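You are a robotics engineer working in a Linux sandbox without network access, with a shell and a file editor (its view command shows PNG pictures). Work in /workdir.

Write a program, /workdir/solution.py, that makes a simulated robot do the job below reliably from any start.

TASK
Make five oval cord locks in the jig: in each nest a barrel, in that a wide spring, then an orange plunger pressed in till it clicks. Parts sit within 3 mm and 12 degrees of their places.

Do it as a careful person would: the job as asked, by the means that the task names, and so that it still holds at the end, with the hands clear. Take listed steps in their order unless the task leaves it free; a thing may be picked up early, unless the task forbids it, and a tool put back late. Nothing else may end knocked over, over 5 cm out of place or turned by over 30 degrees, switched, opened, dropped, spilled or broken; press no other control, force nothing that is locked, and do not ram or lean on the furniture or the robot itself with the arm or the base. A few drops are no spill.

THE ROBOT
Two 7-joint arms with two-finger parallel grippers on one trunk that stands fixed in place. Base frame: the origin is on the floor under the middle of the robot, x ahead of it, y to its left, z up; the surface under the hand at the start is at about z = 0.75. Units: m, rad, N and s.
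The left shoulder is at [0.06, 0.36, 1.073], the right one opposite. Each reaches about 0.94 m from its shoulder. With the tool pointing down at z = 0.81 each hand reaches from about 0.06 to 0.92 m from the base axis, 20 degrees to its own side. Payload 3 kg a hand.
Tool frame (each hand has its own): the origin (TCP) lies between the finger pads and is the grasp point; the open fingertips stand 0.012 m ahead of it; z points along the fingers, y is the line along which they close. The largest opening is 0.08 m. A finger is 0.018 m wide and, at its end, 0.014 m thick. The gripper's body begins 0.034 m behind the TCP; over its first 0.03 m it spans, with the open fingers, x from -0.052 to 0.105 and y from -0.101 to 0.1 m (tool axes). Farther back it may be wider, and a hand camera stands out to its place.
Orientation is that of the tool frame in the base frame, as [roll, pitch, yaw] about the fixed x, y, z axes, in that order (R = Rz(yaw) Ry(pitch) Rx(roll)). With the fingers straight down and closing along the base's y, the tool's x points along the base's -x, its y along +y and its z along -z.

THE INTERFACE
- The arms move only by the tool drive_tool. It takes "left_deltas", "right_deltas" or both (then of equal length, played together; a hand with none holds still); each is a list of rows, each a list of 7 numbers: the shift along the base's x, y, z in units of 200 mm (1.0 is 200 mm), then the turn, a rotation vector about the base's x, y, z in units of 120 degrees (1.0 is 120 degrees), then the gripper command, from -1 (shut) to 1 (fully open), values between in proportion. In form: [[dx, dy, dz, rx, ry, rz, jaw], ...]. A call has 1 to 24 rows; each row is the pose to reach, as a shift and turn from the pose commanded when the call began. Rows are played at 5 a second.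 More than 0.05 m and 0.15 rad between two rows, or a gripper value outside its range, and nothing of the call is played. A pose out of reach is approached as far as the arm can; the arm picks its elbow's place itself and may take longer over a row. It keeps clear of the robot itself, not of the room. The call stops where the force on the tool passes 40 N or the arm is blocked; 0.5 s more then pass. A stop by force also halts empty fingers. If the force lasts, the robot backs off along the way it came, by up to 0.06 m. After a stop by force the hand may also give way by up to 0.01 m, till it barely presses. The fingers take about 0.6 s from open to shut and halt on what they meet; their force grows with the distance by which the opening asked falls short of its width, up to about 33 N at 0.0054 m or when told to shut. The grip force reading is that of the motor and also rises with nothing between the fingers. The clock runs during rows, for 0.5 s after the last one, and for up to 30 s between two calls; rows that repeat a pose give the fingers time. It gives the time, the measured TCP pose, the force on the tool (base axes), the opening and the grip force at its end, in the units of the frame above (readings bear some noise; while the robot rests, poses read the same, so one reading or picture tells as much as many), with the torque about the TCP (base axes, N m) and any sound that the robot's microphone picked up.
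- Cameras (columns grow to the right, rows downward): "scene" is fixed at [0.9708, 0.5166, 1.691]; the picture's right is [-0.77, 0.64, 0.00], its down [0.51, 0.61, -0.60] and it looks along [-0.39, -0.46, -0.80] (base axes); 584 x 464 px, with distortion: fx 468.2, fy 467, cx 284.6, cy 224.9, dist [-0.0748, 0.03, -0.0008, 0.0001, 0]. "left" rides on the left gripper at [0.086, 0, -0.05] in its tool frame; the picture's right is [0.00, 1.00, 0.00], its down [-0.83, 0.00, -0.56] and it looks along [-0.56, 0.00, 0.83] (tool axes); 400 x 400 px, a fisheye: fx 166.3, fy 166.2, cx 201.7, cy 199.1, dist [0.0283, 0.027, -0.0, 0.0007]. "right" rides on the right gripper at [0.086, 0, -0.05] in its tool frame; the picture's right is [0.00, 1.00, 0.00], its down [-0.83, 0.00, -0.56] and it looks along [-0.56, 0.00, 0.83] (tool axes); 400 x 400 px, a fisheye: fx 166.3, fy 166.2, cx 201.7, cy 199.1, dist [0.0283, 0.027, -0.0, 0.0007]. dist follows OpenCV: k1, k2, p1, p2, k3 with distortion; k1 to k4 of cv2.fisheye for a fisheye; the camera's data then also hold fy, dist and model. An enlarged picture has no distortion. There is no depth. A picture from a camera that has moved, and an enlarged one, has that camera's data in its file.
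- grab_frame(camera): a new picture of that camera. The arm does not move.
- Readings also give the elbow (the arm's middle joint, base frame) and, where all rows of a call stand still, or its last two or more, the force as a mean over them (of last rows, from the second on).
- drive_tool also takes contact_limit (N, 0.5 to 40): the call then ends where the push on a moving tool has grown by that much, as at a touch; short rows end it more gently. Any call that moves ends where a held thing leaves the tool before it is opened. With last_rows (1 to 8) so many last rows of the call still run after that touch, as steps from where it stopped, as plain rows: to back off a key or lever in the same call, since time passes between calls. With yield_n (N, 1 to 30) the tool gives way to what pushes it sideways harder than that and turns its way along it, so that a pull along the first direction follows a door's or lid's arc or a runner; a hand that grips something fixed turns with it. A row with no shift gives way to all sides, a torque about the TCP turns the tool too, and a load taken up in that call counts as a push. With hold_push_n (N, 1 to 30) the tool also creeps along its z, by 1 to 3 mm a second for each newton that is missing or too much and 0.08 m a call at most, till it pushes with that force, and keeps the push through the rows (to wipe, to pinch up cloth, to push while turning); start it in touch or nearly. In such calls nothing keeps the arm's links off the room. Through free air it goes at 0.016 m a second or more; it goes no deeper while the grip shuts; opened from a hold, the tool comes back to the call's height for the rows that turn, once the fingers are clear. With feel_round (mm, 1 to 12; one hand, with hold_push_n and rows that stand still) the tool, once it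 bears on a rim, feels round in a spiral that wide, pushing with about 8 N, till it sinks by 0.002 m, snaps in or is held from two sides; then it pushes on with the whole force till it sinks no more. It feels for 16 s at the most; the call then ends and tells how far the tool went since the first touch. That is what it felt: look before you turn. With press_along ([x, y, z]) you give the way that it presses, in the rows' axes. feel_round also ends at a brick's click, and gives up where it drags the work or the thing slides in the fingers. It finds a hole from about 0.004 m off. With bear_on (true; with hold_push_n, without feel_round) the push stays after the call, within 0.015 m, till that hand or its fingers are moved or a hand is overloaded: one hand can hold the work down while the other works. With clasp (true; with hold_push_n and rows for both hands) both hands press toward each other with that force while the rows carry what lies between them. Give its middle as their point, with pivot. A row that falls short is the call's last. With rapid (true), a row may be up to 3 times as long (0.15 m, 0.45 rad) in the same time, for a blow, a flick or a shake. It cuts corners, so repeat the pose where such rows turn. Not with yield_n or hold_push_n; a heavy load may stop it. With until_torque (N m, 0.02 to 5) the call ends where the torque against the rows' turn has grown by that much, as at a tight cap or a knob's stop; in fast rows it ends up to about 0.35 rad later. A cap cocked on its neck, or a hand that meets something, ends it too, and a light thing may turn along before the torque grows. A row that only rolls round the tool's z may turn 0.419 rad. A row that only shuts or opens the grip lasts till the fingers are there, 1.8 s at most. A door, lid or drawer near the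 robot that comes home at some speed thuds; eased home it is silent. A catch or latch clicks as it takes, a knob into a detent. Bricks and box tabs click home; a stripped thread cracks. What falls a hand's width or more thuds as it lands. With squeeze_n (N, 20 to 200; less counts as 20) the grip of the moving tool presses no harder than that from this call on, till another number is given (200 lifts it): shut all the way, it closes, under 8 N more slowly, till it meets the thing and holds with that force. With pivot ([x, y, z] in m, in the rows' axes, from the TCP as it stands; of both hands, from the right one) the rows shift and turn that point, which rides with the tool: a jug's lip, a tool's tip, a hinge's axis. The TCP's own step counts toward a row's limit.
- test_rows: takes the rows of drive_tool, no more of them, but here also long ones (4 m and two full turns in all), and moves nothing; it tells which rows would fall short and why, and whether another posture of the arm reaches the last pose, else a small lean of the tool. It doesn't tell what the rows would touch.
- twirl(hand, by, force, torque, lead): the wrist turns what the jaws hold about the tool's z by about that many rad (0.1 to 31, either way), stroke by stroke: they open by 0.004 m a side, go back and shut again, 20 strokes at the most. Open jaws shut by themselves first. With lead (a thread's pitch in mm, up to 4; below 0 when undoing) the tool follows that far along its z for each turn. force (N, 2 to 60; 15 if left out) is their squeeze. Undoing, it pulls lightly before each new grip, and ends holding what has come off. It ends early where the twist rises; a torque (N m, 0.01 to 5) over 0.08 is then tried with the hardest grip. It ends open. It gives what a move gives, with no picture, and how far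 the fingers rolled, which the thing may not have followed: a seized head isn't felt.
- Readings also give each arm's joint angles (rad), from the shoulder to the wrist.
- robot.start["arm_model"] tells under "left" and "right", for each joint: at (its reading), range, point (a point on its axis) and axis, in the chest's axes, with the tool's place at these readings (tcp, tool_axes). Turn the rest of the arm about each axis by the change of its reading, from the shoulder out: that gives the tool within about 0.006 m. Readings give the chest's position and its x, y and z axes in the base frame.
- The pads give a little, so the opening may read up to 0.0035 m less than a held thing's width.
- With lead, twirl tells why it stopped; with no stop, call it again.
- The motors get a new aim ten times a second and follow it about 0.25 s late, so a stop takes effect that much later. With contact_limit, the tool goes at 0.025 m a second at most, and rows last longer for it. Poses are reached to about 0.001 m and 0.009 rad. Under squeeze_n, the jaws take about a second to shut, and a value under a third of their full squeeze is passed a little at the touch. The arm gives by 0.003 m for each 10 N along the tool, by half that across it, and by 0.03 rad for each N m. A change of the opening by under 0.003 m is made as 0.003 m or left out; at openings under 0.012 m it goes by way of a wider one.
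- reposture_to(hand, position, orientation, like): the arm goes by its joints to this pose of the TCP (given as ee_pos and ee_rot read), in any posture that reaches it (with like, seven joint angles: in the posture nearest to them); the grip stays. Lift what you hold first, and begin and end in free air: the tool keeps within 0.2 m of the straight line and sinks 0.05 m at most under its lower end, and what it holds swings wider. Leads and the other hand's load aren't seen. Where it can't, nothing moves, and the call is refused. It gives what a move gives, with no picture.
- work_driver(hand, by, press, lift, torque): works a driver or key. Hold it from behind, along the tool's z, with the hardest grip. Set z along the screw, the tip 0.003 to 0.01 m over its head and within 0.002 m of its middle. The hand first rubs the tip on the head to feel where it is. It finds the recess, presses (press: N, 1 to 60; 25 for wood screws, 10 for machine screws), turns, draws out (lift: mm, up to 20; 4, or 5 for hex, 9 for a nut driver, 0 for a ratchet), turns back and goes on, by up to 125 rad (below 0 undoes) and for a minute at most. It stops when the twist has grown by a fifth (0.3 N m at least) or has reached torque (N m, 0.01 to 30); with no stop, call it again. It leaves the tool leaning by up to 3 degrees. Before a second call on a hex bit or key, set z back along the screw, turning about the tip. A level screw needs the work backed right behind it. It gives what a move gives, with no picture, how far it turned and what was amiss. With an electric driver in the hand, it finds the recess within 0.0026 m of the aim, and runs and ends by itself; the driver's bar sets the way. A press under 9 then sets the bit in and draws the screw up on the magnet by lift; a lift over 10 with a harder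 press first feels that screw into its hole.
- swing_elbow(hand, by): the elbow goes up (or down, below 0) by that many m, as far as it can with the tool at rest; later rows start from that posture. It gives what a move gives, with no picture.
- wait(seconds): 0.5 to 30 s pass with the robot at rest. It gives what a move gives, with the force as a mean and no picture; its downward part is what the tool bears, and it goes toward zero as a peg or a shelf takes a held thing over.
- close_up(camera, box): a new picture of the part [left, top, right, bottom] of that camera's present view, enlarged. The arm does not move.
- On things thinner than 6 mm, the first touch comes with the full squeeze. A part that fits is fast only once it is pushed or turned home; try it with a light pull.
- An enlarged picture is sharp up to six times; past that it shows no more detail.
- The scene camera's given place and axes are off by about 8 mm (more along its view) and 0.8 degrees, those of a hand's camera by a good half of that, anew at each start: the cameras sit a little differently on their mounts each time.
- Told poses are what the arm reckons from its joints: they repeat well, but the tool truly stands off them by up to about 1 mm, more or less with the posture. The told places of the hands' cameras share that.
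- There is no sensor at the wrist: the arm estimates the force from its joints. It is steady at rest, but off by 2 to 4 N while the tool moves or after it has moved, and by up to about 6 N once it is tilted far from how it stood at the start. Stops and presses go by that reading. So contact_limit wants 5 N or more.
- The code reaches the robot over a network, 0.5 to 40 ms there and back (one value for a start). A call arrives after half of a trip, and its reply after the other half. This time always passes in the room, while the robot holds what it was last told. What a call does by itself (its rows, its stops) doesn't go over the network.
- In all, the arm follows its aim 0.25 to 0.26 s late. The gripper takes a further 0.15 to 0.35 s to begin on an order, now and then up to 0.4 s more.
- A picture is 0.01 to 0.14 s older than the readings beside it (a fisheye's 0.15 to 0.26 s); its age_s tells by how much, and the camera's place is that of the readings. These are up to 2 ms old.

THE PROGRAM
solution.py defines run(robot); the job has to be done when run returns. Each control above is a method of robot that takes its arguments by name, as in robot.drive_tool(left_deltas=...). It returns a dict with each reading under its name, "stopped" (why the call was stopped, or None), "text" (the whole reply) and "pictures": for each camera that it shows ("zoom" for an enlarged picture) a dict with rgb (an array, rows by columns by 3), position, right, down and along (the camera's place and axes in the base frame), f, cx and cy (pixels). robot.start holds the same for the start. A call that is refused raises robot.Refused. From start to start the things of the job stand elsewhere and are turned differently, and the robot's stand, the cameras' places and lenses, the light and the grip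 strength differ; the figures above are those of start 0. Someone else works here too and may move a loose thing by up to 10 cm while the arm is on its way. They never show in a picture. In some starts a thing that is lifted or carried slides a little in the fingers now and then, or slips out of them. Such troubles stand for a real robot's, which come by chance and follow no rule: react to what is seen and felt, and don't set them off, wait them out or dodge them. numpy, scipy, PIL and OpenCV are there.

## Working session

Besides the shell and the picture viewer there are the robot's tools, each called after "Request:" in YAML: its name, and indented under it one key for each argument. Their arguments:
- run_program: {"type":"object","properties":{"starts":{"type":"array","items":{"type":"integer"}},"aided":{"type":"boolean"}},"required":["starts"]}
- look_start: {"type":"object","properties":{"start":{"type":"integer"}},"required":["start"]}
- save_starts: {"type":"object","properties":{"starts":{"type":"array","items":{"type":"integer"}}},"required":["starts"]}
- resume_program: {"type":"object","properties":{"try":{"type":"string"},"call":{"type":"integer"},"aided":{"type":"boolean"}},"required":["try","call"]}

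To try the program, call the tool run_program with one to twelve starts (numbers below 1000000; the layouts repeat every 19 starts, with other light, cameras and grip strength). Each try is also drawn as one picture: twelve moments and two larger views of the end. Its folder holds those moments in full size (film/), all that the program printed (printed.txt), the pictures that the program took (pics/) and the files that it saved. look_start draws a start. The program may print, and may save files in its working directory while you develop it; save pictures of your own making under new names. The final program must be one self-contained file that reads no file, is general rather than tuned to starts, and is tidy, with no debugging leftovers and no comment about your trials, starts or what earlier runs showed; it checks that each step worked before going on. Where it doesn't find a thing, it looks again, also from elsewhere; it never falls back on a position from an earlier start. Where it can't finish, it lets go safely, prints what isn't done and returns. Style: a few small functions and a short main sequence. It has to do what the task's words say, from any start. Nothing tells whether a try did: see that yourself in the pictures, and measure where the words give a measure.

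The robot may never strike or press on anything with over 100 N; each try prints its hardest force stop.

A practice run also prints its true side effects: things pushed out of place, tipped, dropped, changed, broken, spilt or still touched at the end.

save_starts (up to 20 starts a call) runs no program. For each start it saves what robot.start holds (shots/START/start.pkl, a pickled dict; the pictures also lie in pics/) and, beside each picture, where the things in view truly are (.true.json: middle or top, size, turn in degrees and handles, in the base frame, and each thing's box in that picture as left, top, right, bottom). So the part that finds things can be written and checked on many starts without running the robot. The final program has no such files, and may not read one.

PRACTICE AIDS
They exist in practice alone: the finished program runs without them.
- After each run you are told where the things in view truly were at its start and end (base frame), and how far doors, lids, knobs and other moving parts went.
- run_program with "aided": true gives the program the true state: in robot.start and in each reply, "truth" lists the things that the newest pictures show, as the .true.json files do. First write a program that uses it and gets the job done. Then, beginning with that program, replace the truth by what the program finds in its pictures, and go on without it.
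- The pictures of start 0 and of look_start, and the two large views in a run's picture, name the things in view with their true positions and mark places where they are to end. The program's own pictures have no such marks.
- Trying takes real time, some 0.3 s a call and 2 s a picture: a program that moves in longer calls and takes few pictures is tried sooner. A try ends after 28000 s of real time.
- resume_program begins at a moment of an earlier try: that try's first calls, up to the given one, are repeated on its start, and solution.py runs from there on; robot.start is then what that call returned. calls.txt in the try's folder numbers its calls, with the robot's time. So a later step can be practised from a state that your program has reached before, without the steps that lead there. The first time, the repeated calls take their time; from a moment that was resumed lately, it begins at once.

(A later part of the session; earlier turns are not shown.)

View /workdir/pics/a.png

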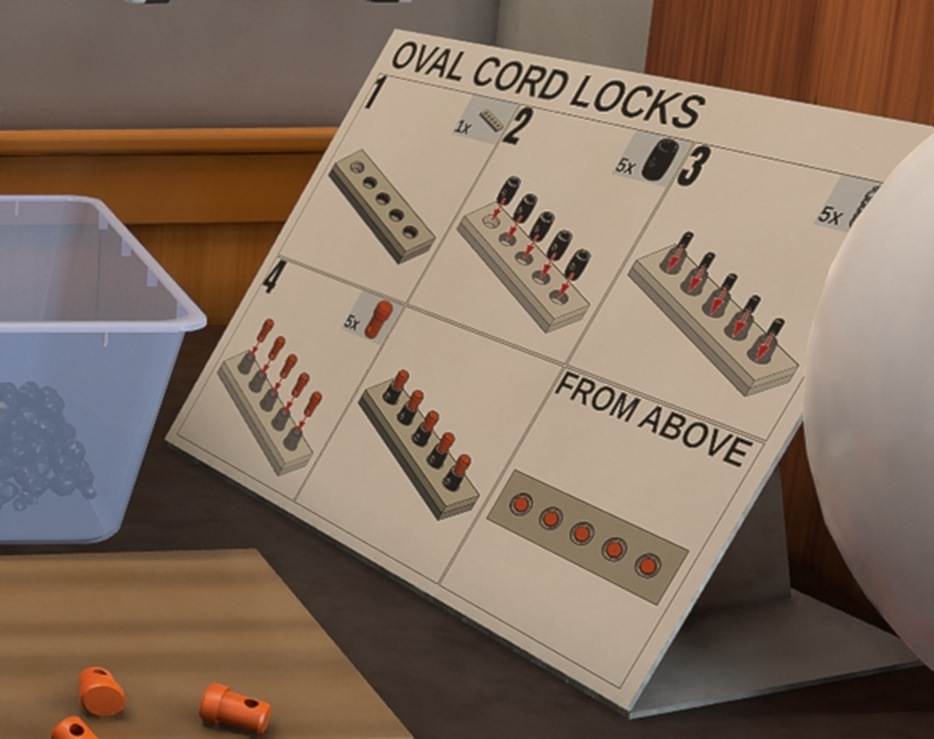

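View /workdir/pics/b.png

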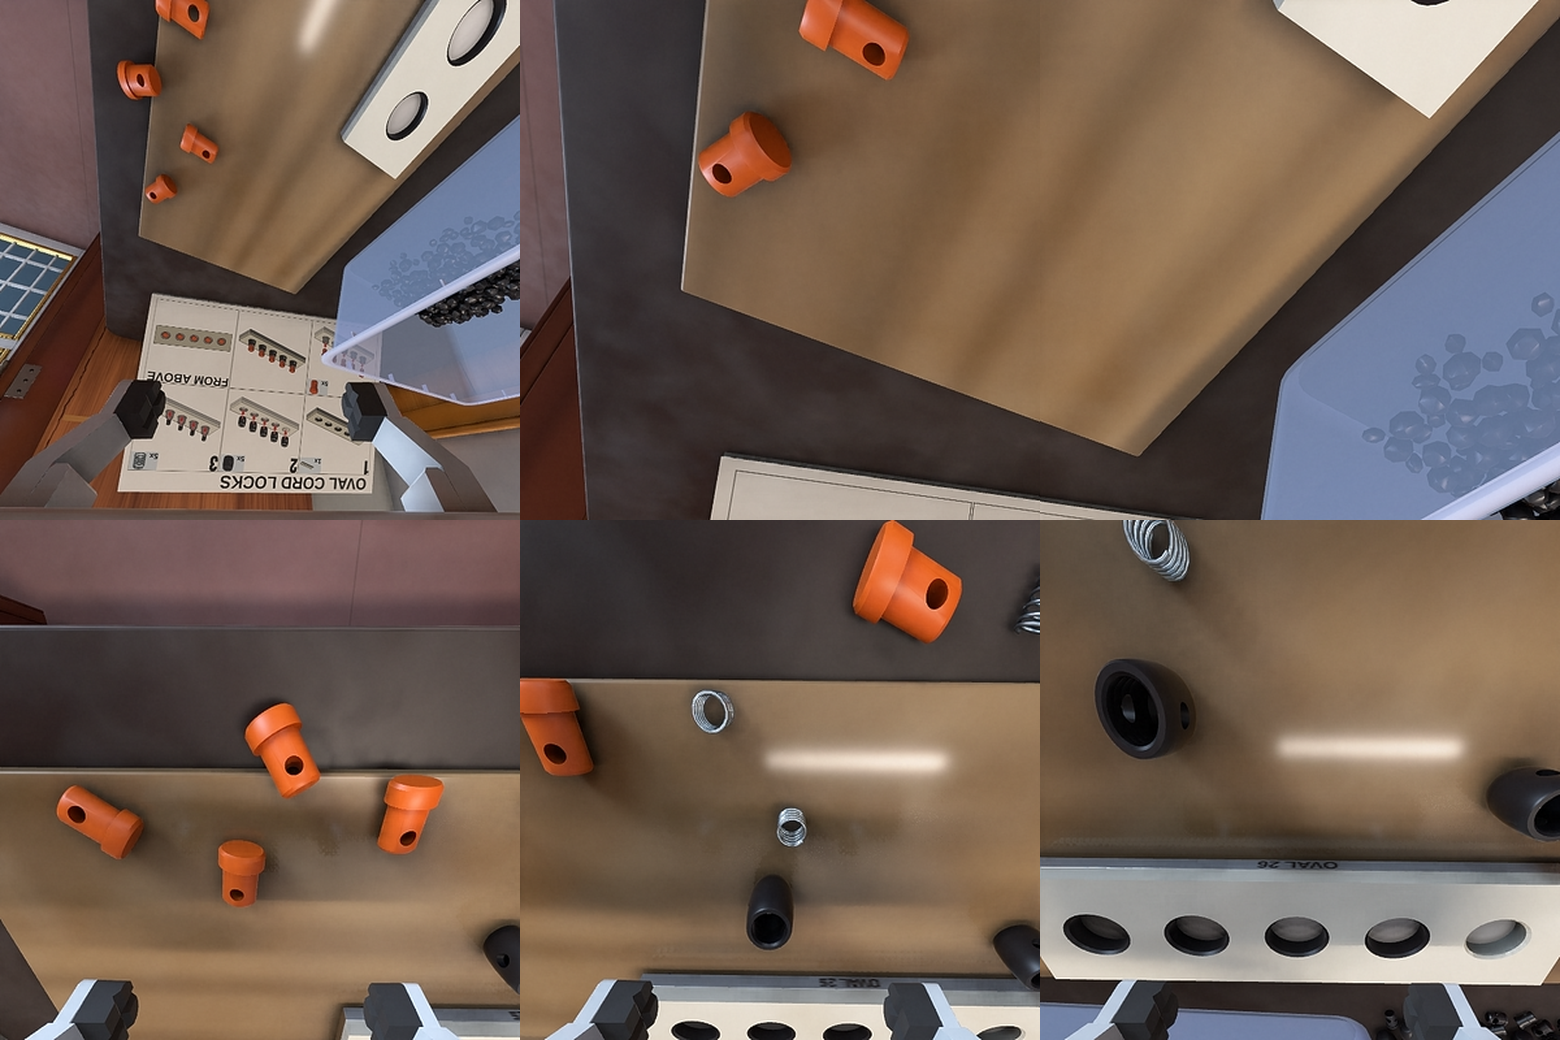

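```bash
cd /workdir; cat > devlib.py <<'E'
import numpy as np, pickle, cv2
from scipy.spatial.transform import Rotation as Rot
DOWN=Rot.from_euler('xyz',[np.pi,0,np.pi])
def ori(yaw=0,lean=0): return Rot.from_euler('z',yaw,degrees=True)*Rot.from_euler('y',-lean,degrees=True)*DOWN
LOG=[]
def dump(): pickle.dump(LOG,open('log.pkl','wb'))
class Arm:
    def __init__(s, robot, h):
        s.r=robot; s.h=h; s.o=robot.start if h+'_ee_pos' in robot.start else robot.wait(seconds=0.5); s.sync(); s.jaw=1.0
    def sync(s):
        s.p=np.array(s.o[s.h+'_ee_pos']); s.R=Rot.from_euler('xyz',s.o[s.h+'_ee_rot'])
    def go(s,p=None,R=None,w=None,step=0.04,hold=0,**k):
        R=s.R if R is None else R; p=s.p if p is None else np.array(p,float)
        if w is not None: s.jaw=w/0.04-1
        d=p-s.p; rv=(R*s.R.inv()).as_rotvec()
        n=int(max(1,np.ceil(np.linalg.norm(d)/step),np.ceil(np.linalg.norm(rv)/0.14)))
        if n+hold>24:
            s.go(s.p+d/2,Rot.from_rotvec(rv/2)*s.R,step=step,**k)
            if s.o['stopped']: return s.o
            return s.go(p,R,step=step,hold=hold,**k)
        rows=[[*(d*i/n/0.2),*(rv*i/n/np.radians(120)),s.jaw] for i in list(range(1,n+1))+[n]*hold]
        s.o=s.r.drive_tool(**{s.h+'_deltas':rows},**k)
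        s.p=p; s.R=R
        if s.o['stopped'] or 'hold_push_n' in k: print('STOP',s.o['stopped']); s.sync()
        return s.o
    def rep(s,tag=''):
        o=s.o;h=s.h
        extra=[l for l in o['text'].split('\n') if not l.startswith(('left_','right_','chest','time_s','left joints','right joints'))]
        print(tag,o['time_s'],o[h+'_ee_pos'],o[h+'_ee_rot'],'F',o[h+'_contact_force'],'w',o[h+'_grip_width'],o[h+'_grip_force'],extra)
    def look(s,pt,rad,tag=''):
        c=s.p+s.R.apply([0.086,0,-0.05]); M=s.R.apply([[0,1,0],[-0.8274,0,-0.5617],[-0.5617,0,0.8274]])
        v=M@(np.array(pt)-c); th=np.arctan2(np.hypot(*v[:2]),v[2]); u=v[:2]/max(1e-9,np.hypot(*v[:2]))*th*(1+.028*th**2+.027*th**4)*166.3+200
        h=max(33,166*np.arctan(rad/np.linalg.norm(v)))
        u=np.clip(u,h,400-h)
        o=s.r.close_up(camera=s.h,box=[int(u[0]-h),int(u[1]-h),int(u[0]-h)+int(2*h),int(u[1]-h)+int(2*h)])
        LOG.append(dict(tag=tag,hand=s.h,pic=o['pictures']['zoom'],truth=o.get('truth'),read={k:v for k,v in s.o.items() if k not in('pictures','text')}))
        return o
def near(o,p,name):
    t=[t for t in o['truth'] if t['name']==name]
    t=min(t,key=lambda t:np.linalg.norm(np.array(t['centre'])-p)) if t else None
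    return t and (t['name'],t['centre'],t['yaw'],t['tilt'],t['foot_top_z'])
E
cat devlib.py > solution.py; cat >> solution.py <<'E'
def run(robot):
    L=Arm(robot,'left');R=Arm(robot,'right')
    J=np.array([0.735,-0.07,0.781])
    L.go([0.5,0.35,1.0])
    print(robot.test_rows(right_deltas=[[1,0,-1,0,0,0,1],[2,0,-1,0,0,0,1],[1,0,-1,0,0,1,1],[1,0,-1,0,0,2,1],[1,0,-1,0,0,3,1]]))
    print(robot.test_rows(right_deltas=[[0.5,0,-1,0,0,0,1]])['text'])
    for p,y,l in (([0.70,-0.07,0.92],0,0),([0.70,-0.15,0.90],60,0),([0.68,-0.05,0.90],-50,10),([0.66,-0.07,0.85],0,20),([0.72,-0.07,0.95],100,0)):
        R.go(p,ori(y,l),hold=4); R.rep('cal'); R.look(J,0.15,'jig')
    R.go([0.76,-0.12,0.84],ori(0,0),hold=4)
    for k in range(5): R.look(J+[0,0.045*(k-2),0],0.02,'nest')
    # barrel at 0.647,-0.115 yaw 174 : wide axis along x
    b=np.array([0.647,-0.115,0.773])
    R.go(b+[0,0,0.07],ori(84,0),w=0.045,hold=4); R.look(b,0.02,'barrel')
    R.go(b+[0,0,0.010],hold=2);R.rep();R.look(b,0.02,'barrel')
    R.go(w=0,hold=5);R.rep('grip');R.look(b,0.02,'held')
    R.go([0.6,-0.05,0.9],ori(90,0),hold=3)
    R.go([0.55,-0.05,0.93],ori(-80,0),hold=3); R.rep()
    R.go([0.55,-0.05,0.93],ori(0,0))
    R.go([0.55,-0.05,0.93],ori(90,0),hold=3); R.rep()
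    L.go([0.55,0.08,0.86],ori(-90,10),hold=4); L.rep()
    o=L.look(R.p-[0,0,0.01],0.02,'side'); print(near(o,R.p,'oval barrel'))
    L.look(R.p+[0,0,0.04],0.14,'hand')
    L.go([0.55,0.25,0.91],ori(-90,25),hold=4)
    R.go([0.55,-0.05,0.93],ori(0,0),hold=3)
    L.look(R.p+[-0.02,0,0.04],0.1,'hand')
    L.look(R.p+[-0.02,0,0.1],0.2,'hand')
    L.go([0.5,0.35,1.0],ori(0,0))
    n=J+[0,-0.045,0]
    R.go(n+[0,0,0.06]);R.go(n+[0,0,0.03],hold=4);R.rep();o=R.look(n+[0,0,0.01],0.03,'over'); print(near(o,R.p,'oval barrel'))
    R.go(n+[0,0,0.008],step=0.002,contact_limit=6);R.rep();o=R.look(n+[0,0,0.01],0.03,'in'); print(near(o,R.p,'oval barrel'))
    R.go(w=0.04,hold=5);R.rep();R.go(n+[0,0,0.06],hold=3);o=R.look(n+[0,0,0.01],0.03,'done'); print(near(o,R.p,'oval barrel'))
    dump()
E
```

```text
(no output)
```

Request:
run_program:
  starts: [3]
  aided: true

```text
start 3: the program ran to its end; ended at 68 s after 46 calls; force stops 0; side effects: none; picture: runs/003_start3/film.png
truly, at the start (base frame, m): oval barrel middle [0.531, 0.161, 0.76], turned -83.0 degrees; wide spring middle [0.574, 0.067, 0.766], turned 108.0 degrees; oval barrel middle [0.749, 0.138, 0.775], turned -102.0 degrees; wide spring middle [0.539, -0.027, 0.756], turned -101.0 degrees; oval barrel middle [0.674, 0.018, 0.773], turned -82.0 degrees; wide spring middle [0.625, 0.241, 0.766], turned 85.0 degrees; oval barrel middle [0.647, -0.115, 0.773], turned 174.0 degrees; wide spring middle [0.609, -0.106, 0.766], turned -132.0 degrees; oval barrel middle [0.642, 0.062, 0.773], turned 167.0 degrees; wide spring middle [0.569, -0.133, 0.766], turned -27.0 degrees; oval plunger middle [0.578, -0.314, 0.766], turned 145.0 degrees; oval plunger middle [0.603, -0.257, 0.766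], turned -97.0 degrees; oval plunger middle [0.575, -0.19, 0.766], turned -90.0 degrees; oval plunger middle [0.553, -0.239, 0.763], turned -63.0 degrees; oval plunger middle [0.538, -0.072, 0.757], turned 161.0 degrees; cord lock barrel middle [0.786, 0.302, 0.758], turned -149.0 degrees
truly, at the end (base frame, m): oval barrel middle [0.531, 0.161, 0.76], turned -83.0 degrees; wide spring middle [0.574, 0.067, 0.766], turned 108.0 degrees; oval barrel middle [0.749, 0.138, 0.775], turned -102.0 degrees; wide spring middle [0.539, -0.027, 0.756], turned -101.0 degrees; oval barrel middle [0.674, 0.018, 0.773], turned -82.0 degrees; wide spring middle [0.625, 0.241, 0.766], turned 85.0 degrees; oval barrel middle [0.735, -0.115, 0.785], turned 90.0 degrees; wide spring middle [0.609, -0.106, 0.766], turned -131.0 degrees; oval barrel middle [0.642, 0.062, 0.773], turned 167.0 degrees; wide spring middle [0.569, -0.133, 0.766], turned -27.0 degrees; oval plunger middle [0.578, -0.314, 0.766], turned 145.0 degrees; oval plunger middle [0.603, -0.257, 0.766], turned -97.0 degrees; oval plunger middle [0.575, -0.19, 0.766], turned -90.0 degrees; oval plunger middle [0.553, -0.239, 0.763], turned -63.0 degrees; oval plunger middle [0.538, -0.072, 0.757], turned 161.0 degrees; nest jig middle [0.735, -0.07, 0.77], turned -90.0 degrees
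r', 'centre': [0.603, -0.257, 0.766], 'size': [0.02, 0.016, 0.028], 'yaw': -97.0, 'tilt': 85, 'foot_top_z': [0.756, 0.777]}, {'name': 'oval plunger', 'centre': [0.575, -0.19, 0.766], 'size': [0.02, 0.016, 0.028], 'yaw': -90.0, 'tilt': 85, 'foot_top_z': [0.756, 0.777]}, {'name': 'oval plunger', 'centre': [0.553, -0.239, 0.763], 'size': [0.02, 0.016, 0.028], 'yaw': -63.0, 'tilt': 114, 'foot_top_z': [0.748, 0.777]}, {'name': 'oval plunger', 'centre': [0.538, -0.072, 0.757], 'size': [0.02, 0.016, 0.028], 'yaw': 161.0, 'tilt': 85, 'foot_top_z': [0.747, 0.768]}, {'name': 'cord lock barrel', 'centre': [0.786, 0.302, 0.758], 'size': [0.015, 0.016, 0.017], 'yaw': -149.0, 'tilt': 88, 'foot_top_z': [0.748, 0.767]}], 'pictures': {}}
every row is in reach
cal 5.4 [0.6999, -0.0703, 0.9196] [3.141, 0.0, 3.142] F [-2.5, 0.6, 0.8] w 0.0799 0.1 []
cal 8.4 [0.7005, -0.1504, 0.9004] [-3.138, 0.0, -2.093] F [0.1, 1.1, 1.8] w 0.0799 0.1 []
cal 12.5 [0.6802, -0.05, 0.8998] [3.142, 0.171, 2.271] F [1.2, 1.0, 1.2] w 0.0799 0.0 []
cal 15.2 [0.6604, -0.0701, 0.8498] [3.14, 0.347, 3.141] F [0.2, 2.1, 0.6] w 0.0799 0.0 []
cal 19.2 [0.72, -0.0702, 0.9503] [3.14, 0.003, -1.402] F [0.0, 1.3, 0.7] w 0.0799 0.0 []
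 28.1 [0.6478, -0.1154, 0.786] [3.14, 0.0, -1.677] F [-1.7, -0.2, 8.0] w 0.045 0.1 []
grip 30.6 [0.6479, -0.1151, 0.7851] [-3.14, 0.003, -1.678] F [0.9, -0.1, 6.0] w 0.0248 28.3 []
 38.6 [0.5503, -0.0501, 0.9301] [3.14, 0.0, 1.744] F [1.1, 0.6, 0.7] w 0.0248 28.2 []
 44.6 [0.5499, -0.0498, 0.9301] [-3.14, -0.002, -1.574] F [1.7, 0.9, 1.2] w 0.0248 27.9 []
 49.1 [0.55, 0.0804, 0.8603] [-3.14, 0.173, 1.573] F [-0.2, 0.2, -0.9] w 0.0799 0.1 []
('oval barrel', [0.55, -0.05, 0.918], 180.0, 0, [0.904, 0.933])
 61.3 [0.735, -0.1149, 0.8111] [-3.14, -0.002, 3.139] F [0.6, 0.7, 1.1] w 0.0248 27.8 []
('oval barrel', [0.735, -0.115, 0.799], 90.0, 0, [0.785, 0.814])
STOP stopped in row 10 (right hand): the force on the tool changed by as much as was asked; the commanded pose now lies on the row's line, as far along as the tool got
 63.9 [0.7349, -0.1151, 0.7972] [-3.14, -0.002, 3.139] F [-0.4, 1.0, 2.4] w 0.0248 28.0 ["stopped in row 10 (right hand): the force on the tool changed by as much as was asked; the commanded pose now lies on the row's line, as far along as the tool got"]
('oval barrel', [0.735, -0.115, 0.786], 90.0, 0, [0.771, 0.8])
 66.0 [0.7349, -0.1151, 0.7972] [-3.14, -0.002, 3.139] F [-0.5, 1.2, 2.5] w 0.04 0.0 []
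('oval barrel', [0.735, -0.115, 0.785], 90.0, 0, [0.771, 0.8])
```

```bash
cd /workdir; head -c 1200 runs/003_start3/printed.txt; echo; ls runs/003_start3 runs/003_start3/pics | tr '\n' ' '; cat > lm.py <<'E'
import sys,pickle
from PIL import Image,ImageDraw
def lm(run,idx,out='pics/a.png',cols=3,scale=1.0):
    L=pickle.load(open(run+'/log.pkl','rb'))
    ims=[]
    for i in idx:
        im=Image.fromarray(L[i]['pic']['rgb']); im=im.resize((int(im.width*scale),int(im.height*scale)),Image.LANCZOS)
        ImageDraw.Draw(im).text((3,3),f"{i} {L[i]['tag']}",fill=(0,255,0)); ims.append(im)
    w=max(i.width for i in ims);h=max(i.height for i in ims)
    W=Image.new('RGB',(w*min(cols,len(ims)),h*((len(ims)+cols-1)//cols)))
    for i,im in enumerate(ims): W.paste(im,(w*(i%cols),h*(i//cols)))
    W.save(out)
if __name__=='__main__': lm(sys.argv[1],eval(sys.argv[2]),sys.argv[3],int(sys.argv[4]),float(sys.argv[5]))
E
python3 lm.py runs/003_start3 "[0,4,6,9,10,12,13,14,15,16,17,19]" pics/a.png 4 1.1
```

```text
{'stopped': None, 'text': 'right hand would fall short: row 2, 3, 5 (row 2: the arm is stretched; short by 0.076 m and 0.0 rad; another posture of the arm reaches the last pose)', 'right hand would fall short': 'row 2, 3, 5 (row 2: the arm is stretched; short by 0.076 m and 0.0 rad; another posture of the arm reaches the last pose)', 'truth': [{'name': 'oval barrel', 'centre': [0.531, 0.161, 0.76], 'size': [0.026, 0.021, 0.029], 'yaw': -83.0, 'tilt': 87, 'foot_top_z': [0.747, 0.774]}, {'name': 'wide spring', 'centre': [0.574, 0.067, 0.766], 'size': [0.012, 0.011, 0.015], 'yaw': 108.0, 'tilt': 0, 'foot_top_z': [0.759, 0.774]}, {'name': 'oval barrel', 'centre': [0.749, 0.138, 0.775], 'size': [0.026, 0.021, 0.029], 'yaw': -102.0, 'tilt': 0, 'foot_top_z': [0.761, 0.79]}, {'name':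 'wide spring', 'centre': [0.539, -0.027, 0.756], 'size': [0.012, 0.011, 0.015], 'yaw': -101.0, 'tilt': 90, 'foot_top_z': [0.748, 0.763]}, {'name': 'oval barrel', 'centre': [0.674, 0.018, 0.773], 'size': [0.026, 0.021, 0.029], 'yaw': -82.0, 'tilt': 0, 'foot_top_z': [0.759, 0.788]}, {'name': 'wide spring', 'centre': [0.625, 0.241, 0.766], 'size': [0.012, 0.011, 0.015], 'yaw': 85.0, 'tilt': 0, 'foot_top_z': [0.75
runs/003_start3: calls.txt film film.png log.pkl pics printed.txt solution.py  runs/003_start3/pics: 000_left.json 000_left.png 000_right.json 000_right.png 000_scene.json 000_scene.png 006_zoom.json 006_zoom.png 008_zoom.json 008_zoom.png 011_zoom.json 011_zoom.png 013_zoom.json 013_zoom.png 016_zoom.json 016_zoom.png 018_zoom.json 018_zoom.png 019_zoom.json 019_zoom.png 020_zoom.json 020_zoom.png 021_zoom.json 021_zoom.png 022_zoom.json 022_zoom.png 025_zoom.json 025_zoom.png 027_zoom.json 027_zoom.png 029_zoom.json 029_zoom.png 039_zoom.json 039_zoom.png 040_zoom.json 040_zoom.png 044_zoom.json 044_zoom.png 045_zoom.json 045_zoom.png 050_zoom.json 050_zoom.png 053_zoom.json 053_zoom.png 056_zoom.json 056_zoom.png 
```

View /workdir/pics/a.png

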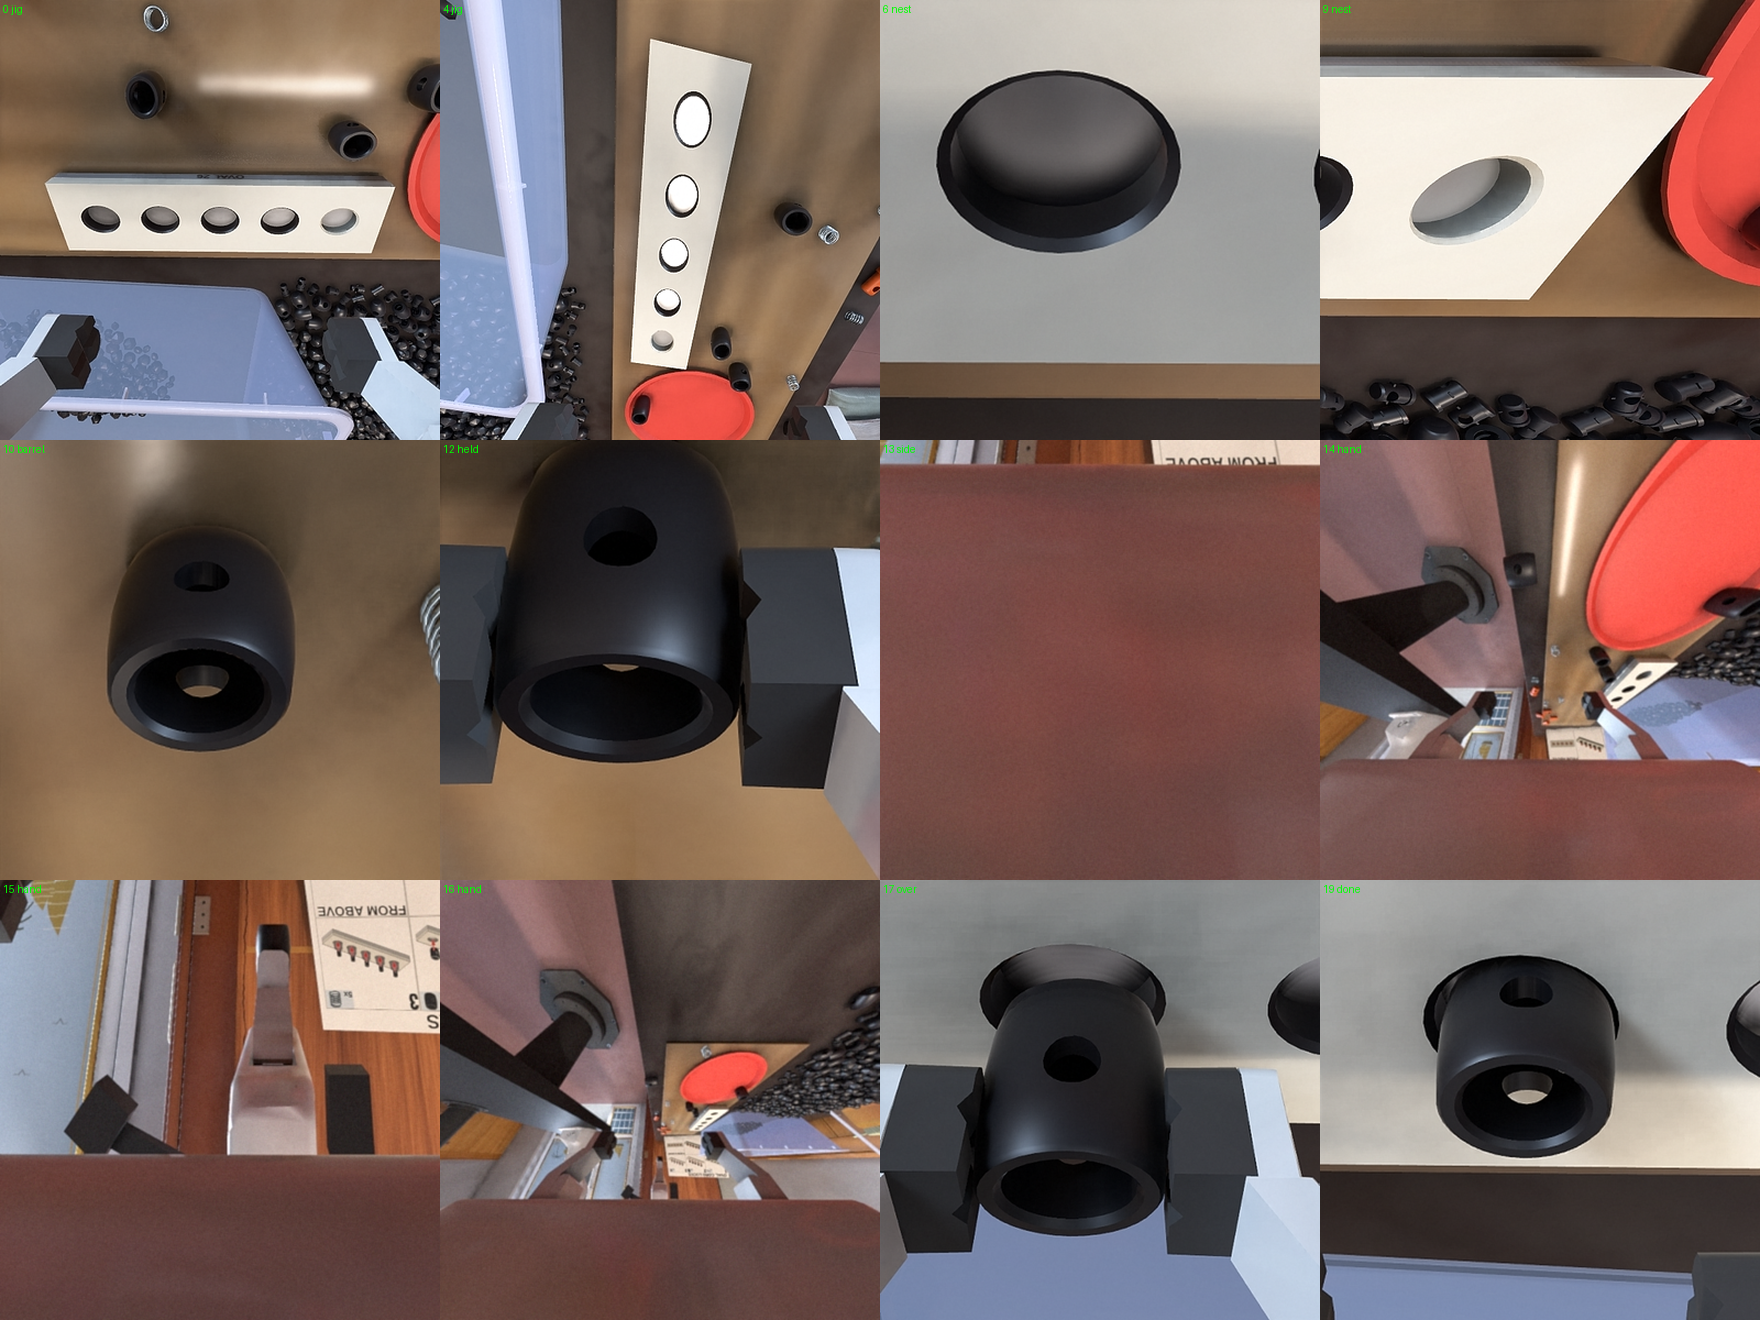

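```bash
cd /workdir; cat >> devlib.py <<'E'
def scene_look(robot,sc,pt,rad,tag,arm=None):
    M=np.array([sc['right'],sc['down'],sc['along']]); v=M@(np.array(pt)-sc['position'])
    u=v[:2]/v[2]*sc['f']+[sc['cx'],sc['cy']]; h=max(39,rad/v[2]*sc['f']); w=h*584/464
    u=np.clip(u,[w,h],[584-w,464-h])
    o=robot.close_up(camera='scene',box=[int(u[0]-w),int(u[1]-h),int(u[0]+w),int(u[1]+h)])
    LOG.append(dict(tag=tag,hand='scene',pic=o['pictures']['zoom'],truth=o.get('truth'),read=arm and {k:v for k,v in arm.o.items() if k not in('pictures','text')}))
    return o
E
cat devlib.py > solution.py; cat >> solution.py <<'E'
def run(robot):
    L=Arm(robot,'left');R=Arm(robot,'right'); sc=robot.start['pictures']['scene']
    J=np.array([0.735,-0.07,0.781]); S=np.array([0.35,-0.09,1.17])
    L.go([0.5,0.35,1.0])
    b=np.array([0.674,0.018,0.773])
    R.go(b+[0,0,0.07],ori(8,0),w=0.04,hold=2)
    R.go(b+[0,0,0.018],hold=2);R.go(w=0,hold=5);R.rep('grip')
    R.go(b+[0,0,0.1]); R.go(S+[0,0,0.018],ori(-5,0),hold=5); o=scene_look(robot,sc,S,0.02,'barrel',R);print(near(o,R.p,'oval barrel'))
    R.go(S+[0,0,-0.04],hold=5); scene_look(robot,sc,S,0.11,'hand',R)
    R.go(R=ori(85,0),hold=5); scene_look(robot,sc,S+[0,-0.03,0],0.07,'hand',R)
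    R.go(S+[0,0,-0.2],hold=5); scene_look(robot,sc,S+[0,-0.03,-0.08],0.14,'hand',R)
    n=J+[0,-0.045,0]
    R.go(n+[-0.05,0,0.1],ori(0,0));R.go(n+[0,0,0.04],hold=2)
    R.go(n+[0,0,0.008],step=0.003,contact_limit=6);R.rep()
    R.go(w=0.04,hold=5);R.go(n+[0,0,0.06],w=0.03)
    # spring
    b=np.array([0.574,0.067,0.766])
    R.go(b+[0,0,0.07],hold=3);R.look(b,0.02,'spring')
    R.go(b+[0,0,0.013],hold=2);R.rep();R.go(w=0,hold=5,squeeze_n=20);R.rep('grip');R.look(b,0.02,'held')
    R.go(b+[0,0,0.1]); R.go(S+[0,0,0.013],ori(-5,0),hold=5); o=scene_look(robot,sc,S,0.02,'spring',R);print(near(o,R.p,'wide spring'))
    R.go(n+[-0.05,0,0.1],ori(0,0));R.go(n+[0,0,0.045],hold=3);o=R.look(n+[0,0,0.025],0.02,'over');print(near(o,R.p,'wide spring'))
    R.go(n+[0,0,0.028],step=0.003,contact_limit=6);R.rep();o=R.look(n+[0,0,0.02],0.02,'in');print(near(o,R.p,'wide spring'))
    R.go(w=0.03,hold=5);R.rep();R.go(n+[0,0,0.06],w=0.035)
    R.go(n+[0.0,0,0.06],ori(0,0),hold=3);o=R.look(n+[0,0,0.015],0.02,'in');print(near(o,n,'wide spring'))
    R.go(n+[-0.03,0,0.13],ori(0,0));R.go(n+[0.0,0.086,0.13],ori(90,0),hold=3);o=R.look(n+[0,0,0.015],0.02,'in');print(near(o,n,'wide spring'))
    # plunger
    b=np.array([0.603,-0.257,0.766])
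    R.go(b+[0,0,0.1],ori(-7,0));R.go(b+[0,0,0.05],hold=3);R.look(b,0.02,'plunger')
    R.go(b+[-0.012,0,0.007],hold=2);R.rep();R.go(w=0,hold=5);R.rep('grip');R.look(b,0.02,'held')
    R.go(b+[0,0,0.1]); R.go(S+[0,0,0.007],ori(-5,0),hold=5); o=scene_look(robot,sc,S,0.02,'pl',R);print(near(o,R.p,'oval plunger'))
    R.go(R=ori(85,0),hold=5); o=scene_look(robot,sc,S,0.02,'pl',R)
    R.go(R=Rot.from_euler('y',-80,degrees=True)*R.R,hold=5);R.rep(); o=scene_look(robot,sc,S,0.02,'pl',R)
    dump()
E
```

```text
(no output)
```

Request:
run_program:
  starts: [3]
  aided: true

```text
start 3: the program ran to its end; ended at 80 s after 51 calls; force stops 0; side effects: lk plunger1 is still touched; picture: runs/004_start3/film.png
truly, at the start (base frame, m): oval barrel middle [0.531, 0.161, 0.76], turned -83.0 degrees; wide spring middle [0.574, 0.067, 0.766], turned 108.0 degrees; oval barrel middle [0.749, 0.138, 0.775], turned -102.0 degrees; wide spring middle [0.539, -0.027, 0.756], turned -101.0 degrees; oval barrel middle [0.674, 0.018, 0.773], turned -82.0 degrees; wide spring middle [0.625, 0.241, 0.766], turned 85.0 degrees; oval barrel middle [0.647, -0.115, 0.773], turned 174.0 degrees; wide spring middle [0.609, -0.106, 0.766], turned -132.0 degrees; oval barrel middle [0.642, 0.062, 0.773], turned 167.0 degrees; wide spring middle [0.569, -0.133, 0.766], turned -27.0 degrees; oval plunger middle [0.578, -0.314, 0.766], turned 145.0 degrees; oval plunger middle [0.603, -0.257, 0.766], turned -97.0 degrees; oval plunger middle [0.575, -0.19, 0.766], turned -90.0 degrees; oval plunger middle [0.553, -0.239, 0.763], turned -63.0 degrees; oval plunger middle [0.538, -0.072, 0.757], turned 161.0 degrees; cord lock barrel middle [0.786, 0.302, 0.758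], turned -149.0 degrees
truly, at the end (base frame, m): oval barrel middle [0.531, 0.161, 0.76], turned -83.0 degrees; wide spring middle [0.735, -0.115, 0.781], turned 108.0 degrees; oval barrel middle [0.749, 0.138, 0.775], turned -102.0 degrees; wide spring middle [0.539, -0.027, 0.756], turned -101.0 degrees; oval barrel middle [0.736, -0.116, 0.785], turned -92.0 degrees; wide spring middle [0.625, 0.241, 0.766], turned 85.0 degrees; oval barrel middle [0.647, -0.115, 0.773], turned 174.0 degrees; wide spring middle [0.609, -0.106, 0.766], turned -132.0 degrees; oval barrel middle [0.642, 0.062, 0.773], turned 167.0 degrees; wide spring middle [0.569, -0.133, 0.766], turned -27.0 degrees; oval plunger middle [0.578, -0.314, 0.766], turned 145.0 degrees; oval plunger middle [0.356, -0.077, 1.177], turned -18.0 degrees; oval plunger middle [0.575, -0.19, 0.766], turned -90.0 degrees; oval plunger middle [0.553, -0.239, 0.763], turned -63.0 degrees; oval plunger middle [0.538, -0.072, 0.757], turned 161.0 degrees; cord lock barrel middle [0.786, 0.302, 0.758], turned -149.0 degrees
grip 9.2 [0.6742, 0.0181, 0.7909] [-3.138, 0.004, -3.005] F [-0.5, 1.0, 2.0] w 0.0241 27.8 []
('oval barrel', [0.35, -0.09, 1.17], -95.0, 0, [1.156, 1.185])
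STOP stopped in row 7 (right hand): the force on the tool changed by as much as was asked; the commanded pose now lies on the row's line, as far along as the tool got
 28.6 [0.7357, -0.1153, 0.8075] [-3.14, 0.003, 3.14] F [-0.7, 0.4, 1.5] w 0.0234 27.7 ["stopped in row 7 (right hand): the force on the tool changed by as much as was asked; the commanded pose now lies on the row's line, as far along as the tool got"]
 35.8 [0.5737, 0.067, 0.7789] [3.14, 0.0, 3.14] F [-1.2, 2.1, 2.6] w 0.0302 0.1 []
grip 38.3 [0.5738, 0.067, 0.779] [3.14, 0.0, 3.14] F [-1.1, 2.0, 2.6] w 0.0112 18.7 []
('wide spring', [0.35, -0.089, 1.17], 103.0, 0, [1.162, 1.178])
('wide spring', [0.735, -0.115, 0.811], 108.0, 0, [0.804, 0.819])
STOP stopped in row 6 (right hand): the force on the tool changed by as much as was asked; the commanded pose now lies on the row's line, as far along as the tool got
 49.7 [0.735, -0.1144, 0.8122] [3.14, 0.0, 3.142] F [-0.2, 0.6, 2.0] w 0.0108 18.2 ["stopped in row 6 (right hand): the force on the tool changed by as much as was asked; the commanded pose now lies on the row's line, as far along as the tool got"]
('wide spring', [0.735, -0.114, 0.798], 108.0, 0, [0.791, 0.806])
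 51.8 [0.735, -0.1143, 0.8122] [3.14, 0.0, 3.142] F [-0.3, 0.6, 1.9] w 0.0299 0.1 []
('wide spring', [0.735, -0.115, 0.781], 108.0, 0, [0.773, 0.788])
('wide spring', [0.735, -0.115, 0.781], 108.0, 0, [0.773, 0.788])
 64.8 [0.5905, -0.2578, 0.7727] [3.138, -0.005, 3.021] F [-0.2, -0.6, 0.6] w 0.0349 0.1 []
grip 67.3 [0.5907, -0.2575, 0.7728] [3.138, -0.005, 3.021] F [-0.4, -0.3, 0.4] w 0.0194 16.8 []
('oval plunger', [0.362, -0.092, 1.171], -96.0, 85, [1.16, 1.182])
 79.7 [0.3491, -0.0901, 1.177] [-1.751, 0.087, -1.59] F [0.7, 4.4, 2.7] w 0.0194 17.2 []
```

```bash
cd /workdir; python3 lm.py runs/004_start3 "[0,1,2,3,6,13,14,15,10]" pics/a.png 3 1.0;  python3 lm.py runs/004_start3 "[4,5,7,9,11,12]" pics/b.png 6 0.75
```

```text
(no output)
```

View /workdir/pics/a.png

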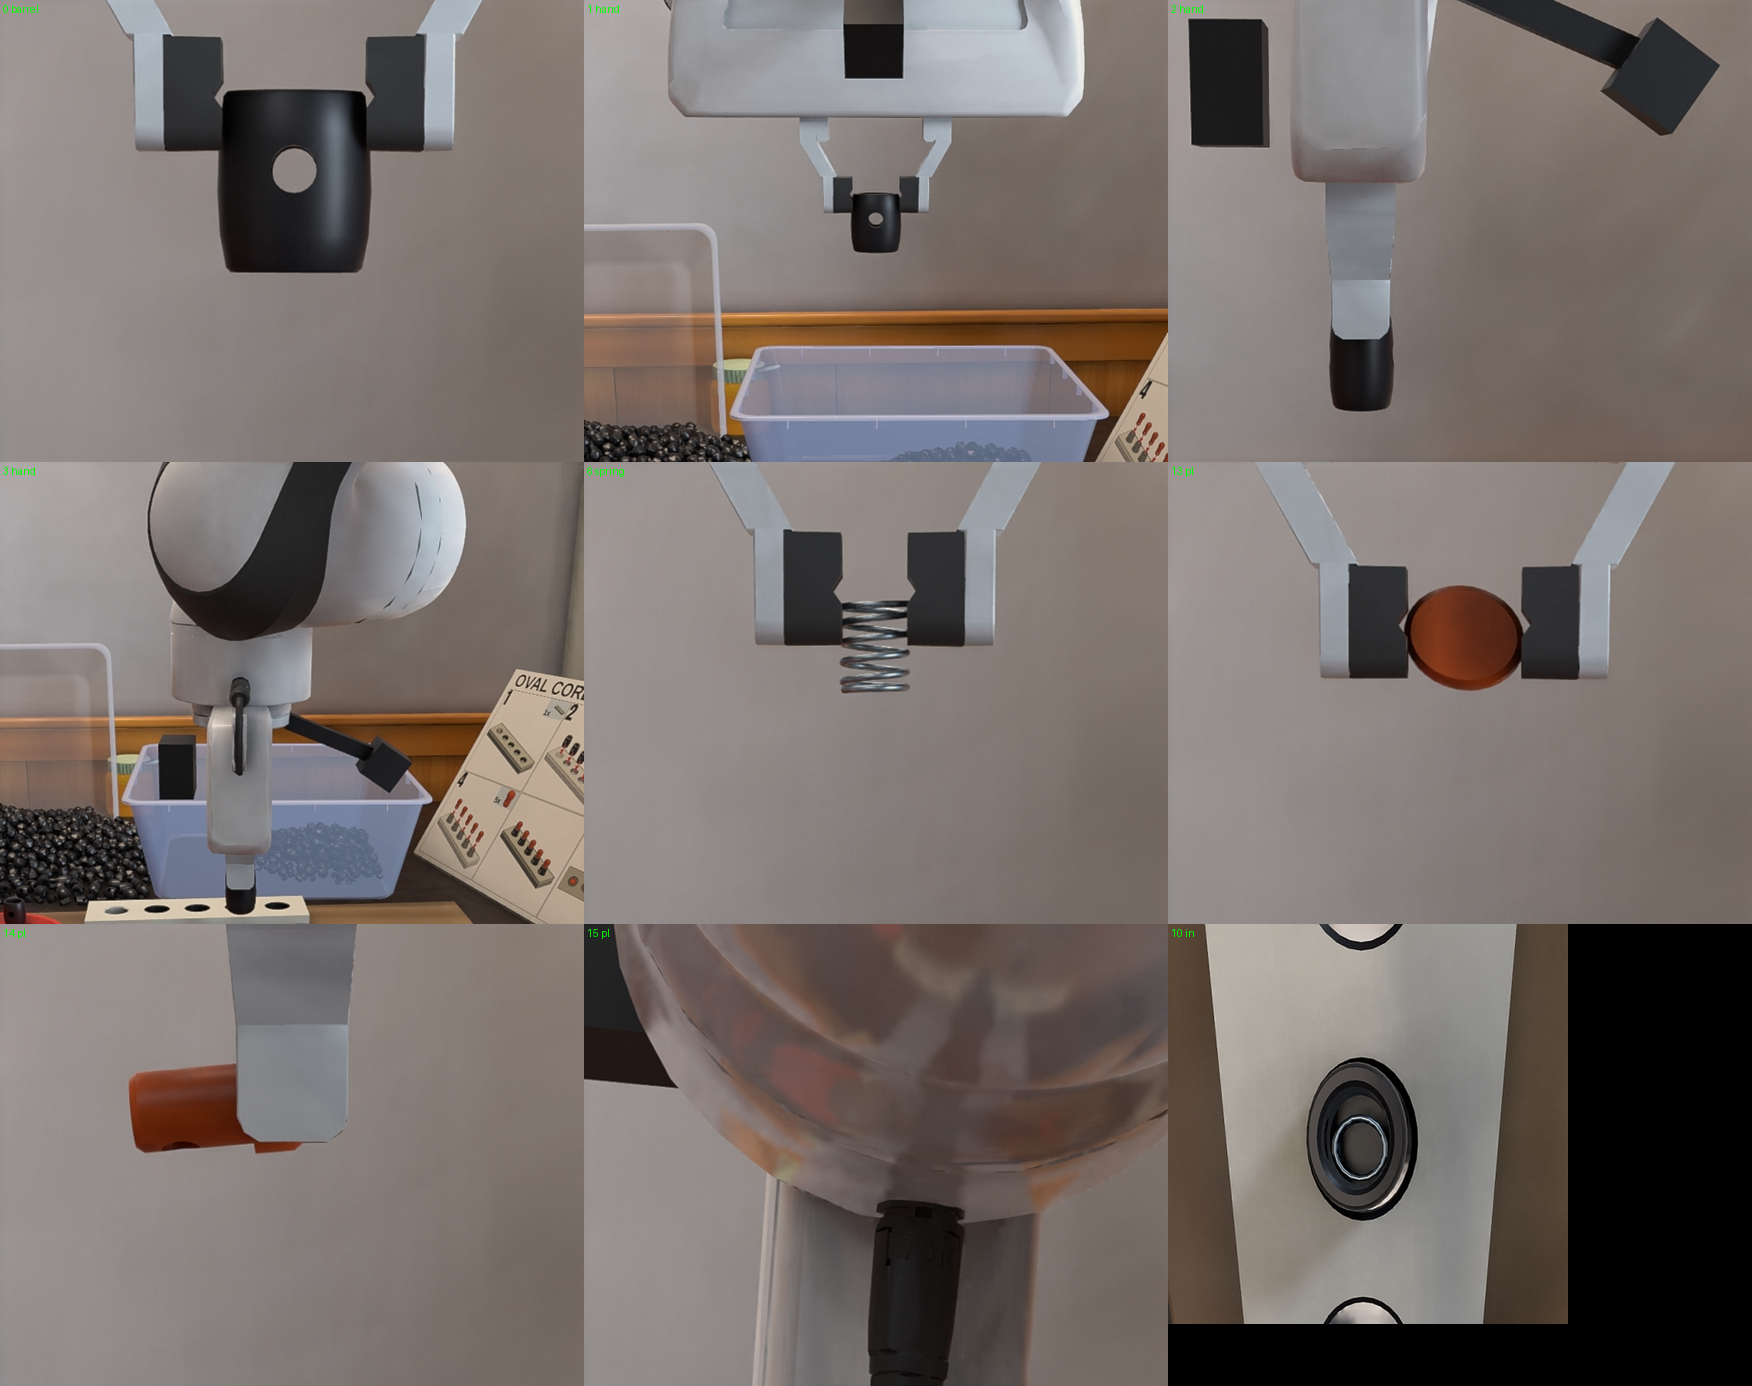

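View /workdir/pics/b.png

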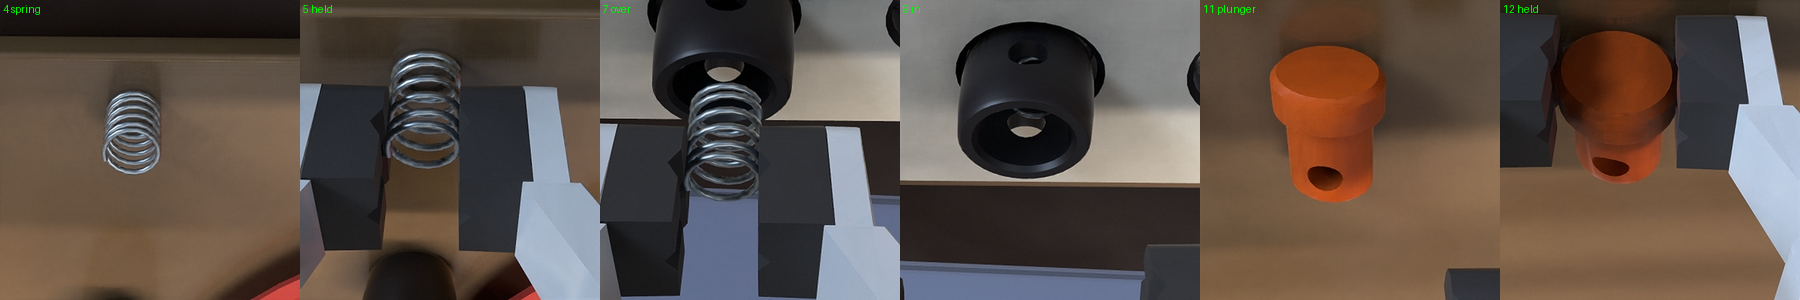

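```bash
cd /workdir; tail -22 runs/004_start3/calls.txt | tr '\n' ';'; cat devlib.py > solution.py; cat >> solution.py <<'E'
def run(robot):
    R=Arm(robot,'right'); R.jaw=0.035/0.04-1
    J=np.array([0.735,-0.07,0.781]); n=J+[0,-0.045,0]
    b=np.array([0.603,-0.257,0.766])
    P=Rot.from_euler('z',-7,degrees=True)*Rot.from_euler('y',-85,degrees=True)  # part frame: y wide, z head
    G=ori(-7,45); g=b+P.apply([0,0,0.0145]); g[2]=0.7585+0.016
    R.go(b+[0,0,0.12],ori(-7,0));R.go(g+[0,0,0.05],G,hold=3);R.rep()
    R.go(g,step=0.01,contact_limit=6,hold=2);R.rep();R.go(w=0,hold=5,squeeze_n=200);R.rep('grip');o=R.look(b,0.025,'held');print(near(o,R.p,'oval plunger'))
    R.go(g+[0,0,0.08]);o=R.look(b+[0,0,0.08],0.025,'held');print(near(o,R.p,'oval plunger'))
    G2=P.inv()*G; off=P.inv().apply(g-b); print(off)
    c=n+[0,0,0.019+0.014+0.003]
    R.go(c+off+[0,0,0.02],G2);R.go(c+off,hold=4);R.rep();o=R.look(c-[0,0,0.005],0.03,'over');print(near(o,R.p,'oval plunger'))
    for k in range(1,10):
        R.go(c+off-[0,0,0.002*k],contact_limit=20,hold=2);R.rep(k)
        if R.o['stopped']: break
    o=R.look(c-[0,0,0.015],0.03,'in');print(near(o,R.p,'oval plunger'))
    R.go(w=0.035,hold=4);R.rep()
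    R.go(R.p+[-0.02,0,0.03],hold=1);o=R.look(c-[0,0,0.015],0.03,'rest');print(near(o,R.p,'oval plunger'),near(o,R.p,'wide spring'))
    R.go(n+[0,0,0.07],ori(0,0),w=0,hold=3)
    R.go(n+[0,0,0.03],step=0.003,contact_limit=5);R.rep('touch')
    for k in range(1,14):
        R.go(R.p-[0,0,0.001],hold=2);R.rep(k)
        if R.o['stopped'] or R.o['right_contact_force'][2]>30: break
    o=R.look(c-[0,0,0.015],0.03,'pressed');print(near(o,R.p,'oval plunger'),near(o,R.p,'wide spring'))
    R.go(n+[0,0,0.07],hold=2);R.rep();o=R.look(c-[0,0,0.015],0.03,'done');print(near(o,R.p,'oval plunger'),near(o,R.p,'wide spring'),near(o,R.p,'oval barrel'))
    dump()
E
```

```text
30 49.7 s drive_tool;31 49.7 s close_up;32 51.8 s drive_tool;33 53.0 s drive_tool;34 54.3 s drive_tool;35 54.4 s close_up;36 55.3 s drive_tool;37 58.8 s drive_tool;38 58.8 s close_up;39 61.9 s drive_tool;40 63.5 s drive_tool;41 63.5 s close_up;42 64.8 s drive_tool;43 67.3 s drive_tool;44 67.3 s close_up;45 68.4 s drive_tool;46 72.2 s drive_tool;47 72.2 s close_up;48 76.1 s drive_tool;49 76.1 s close_up;50 79.7 s drive_tool;51 79.7 s close_up;
```

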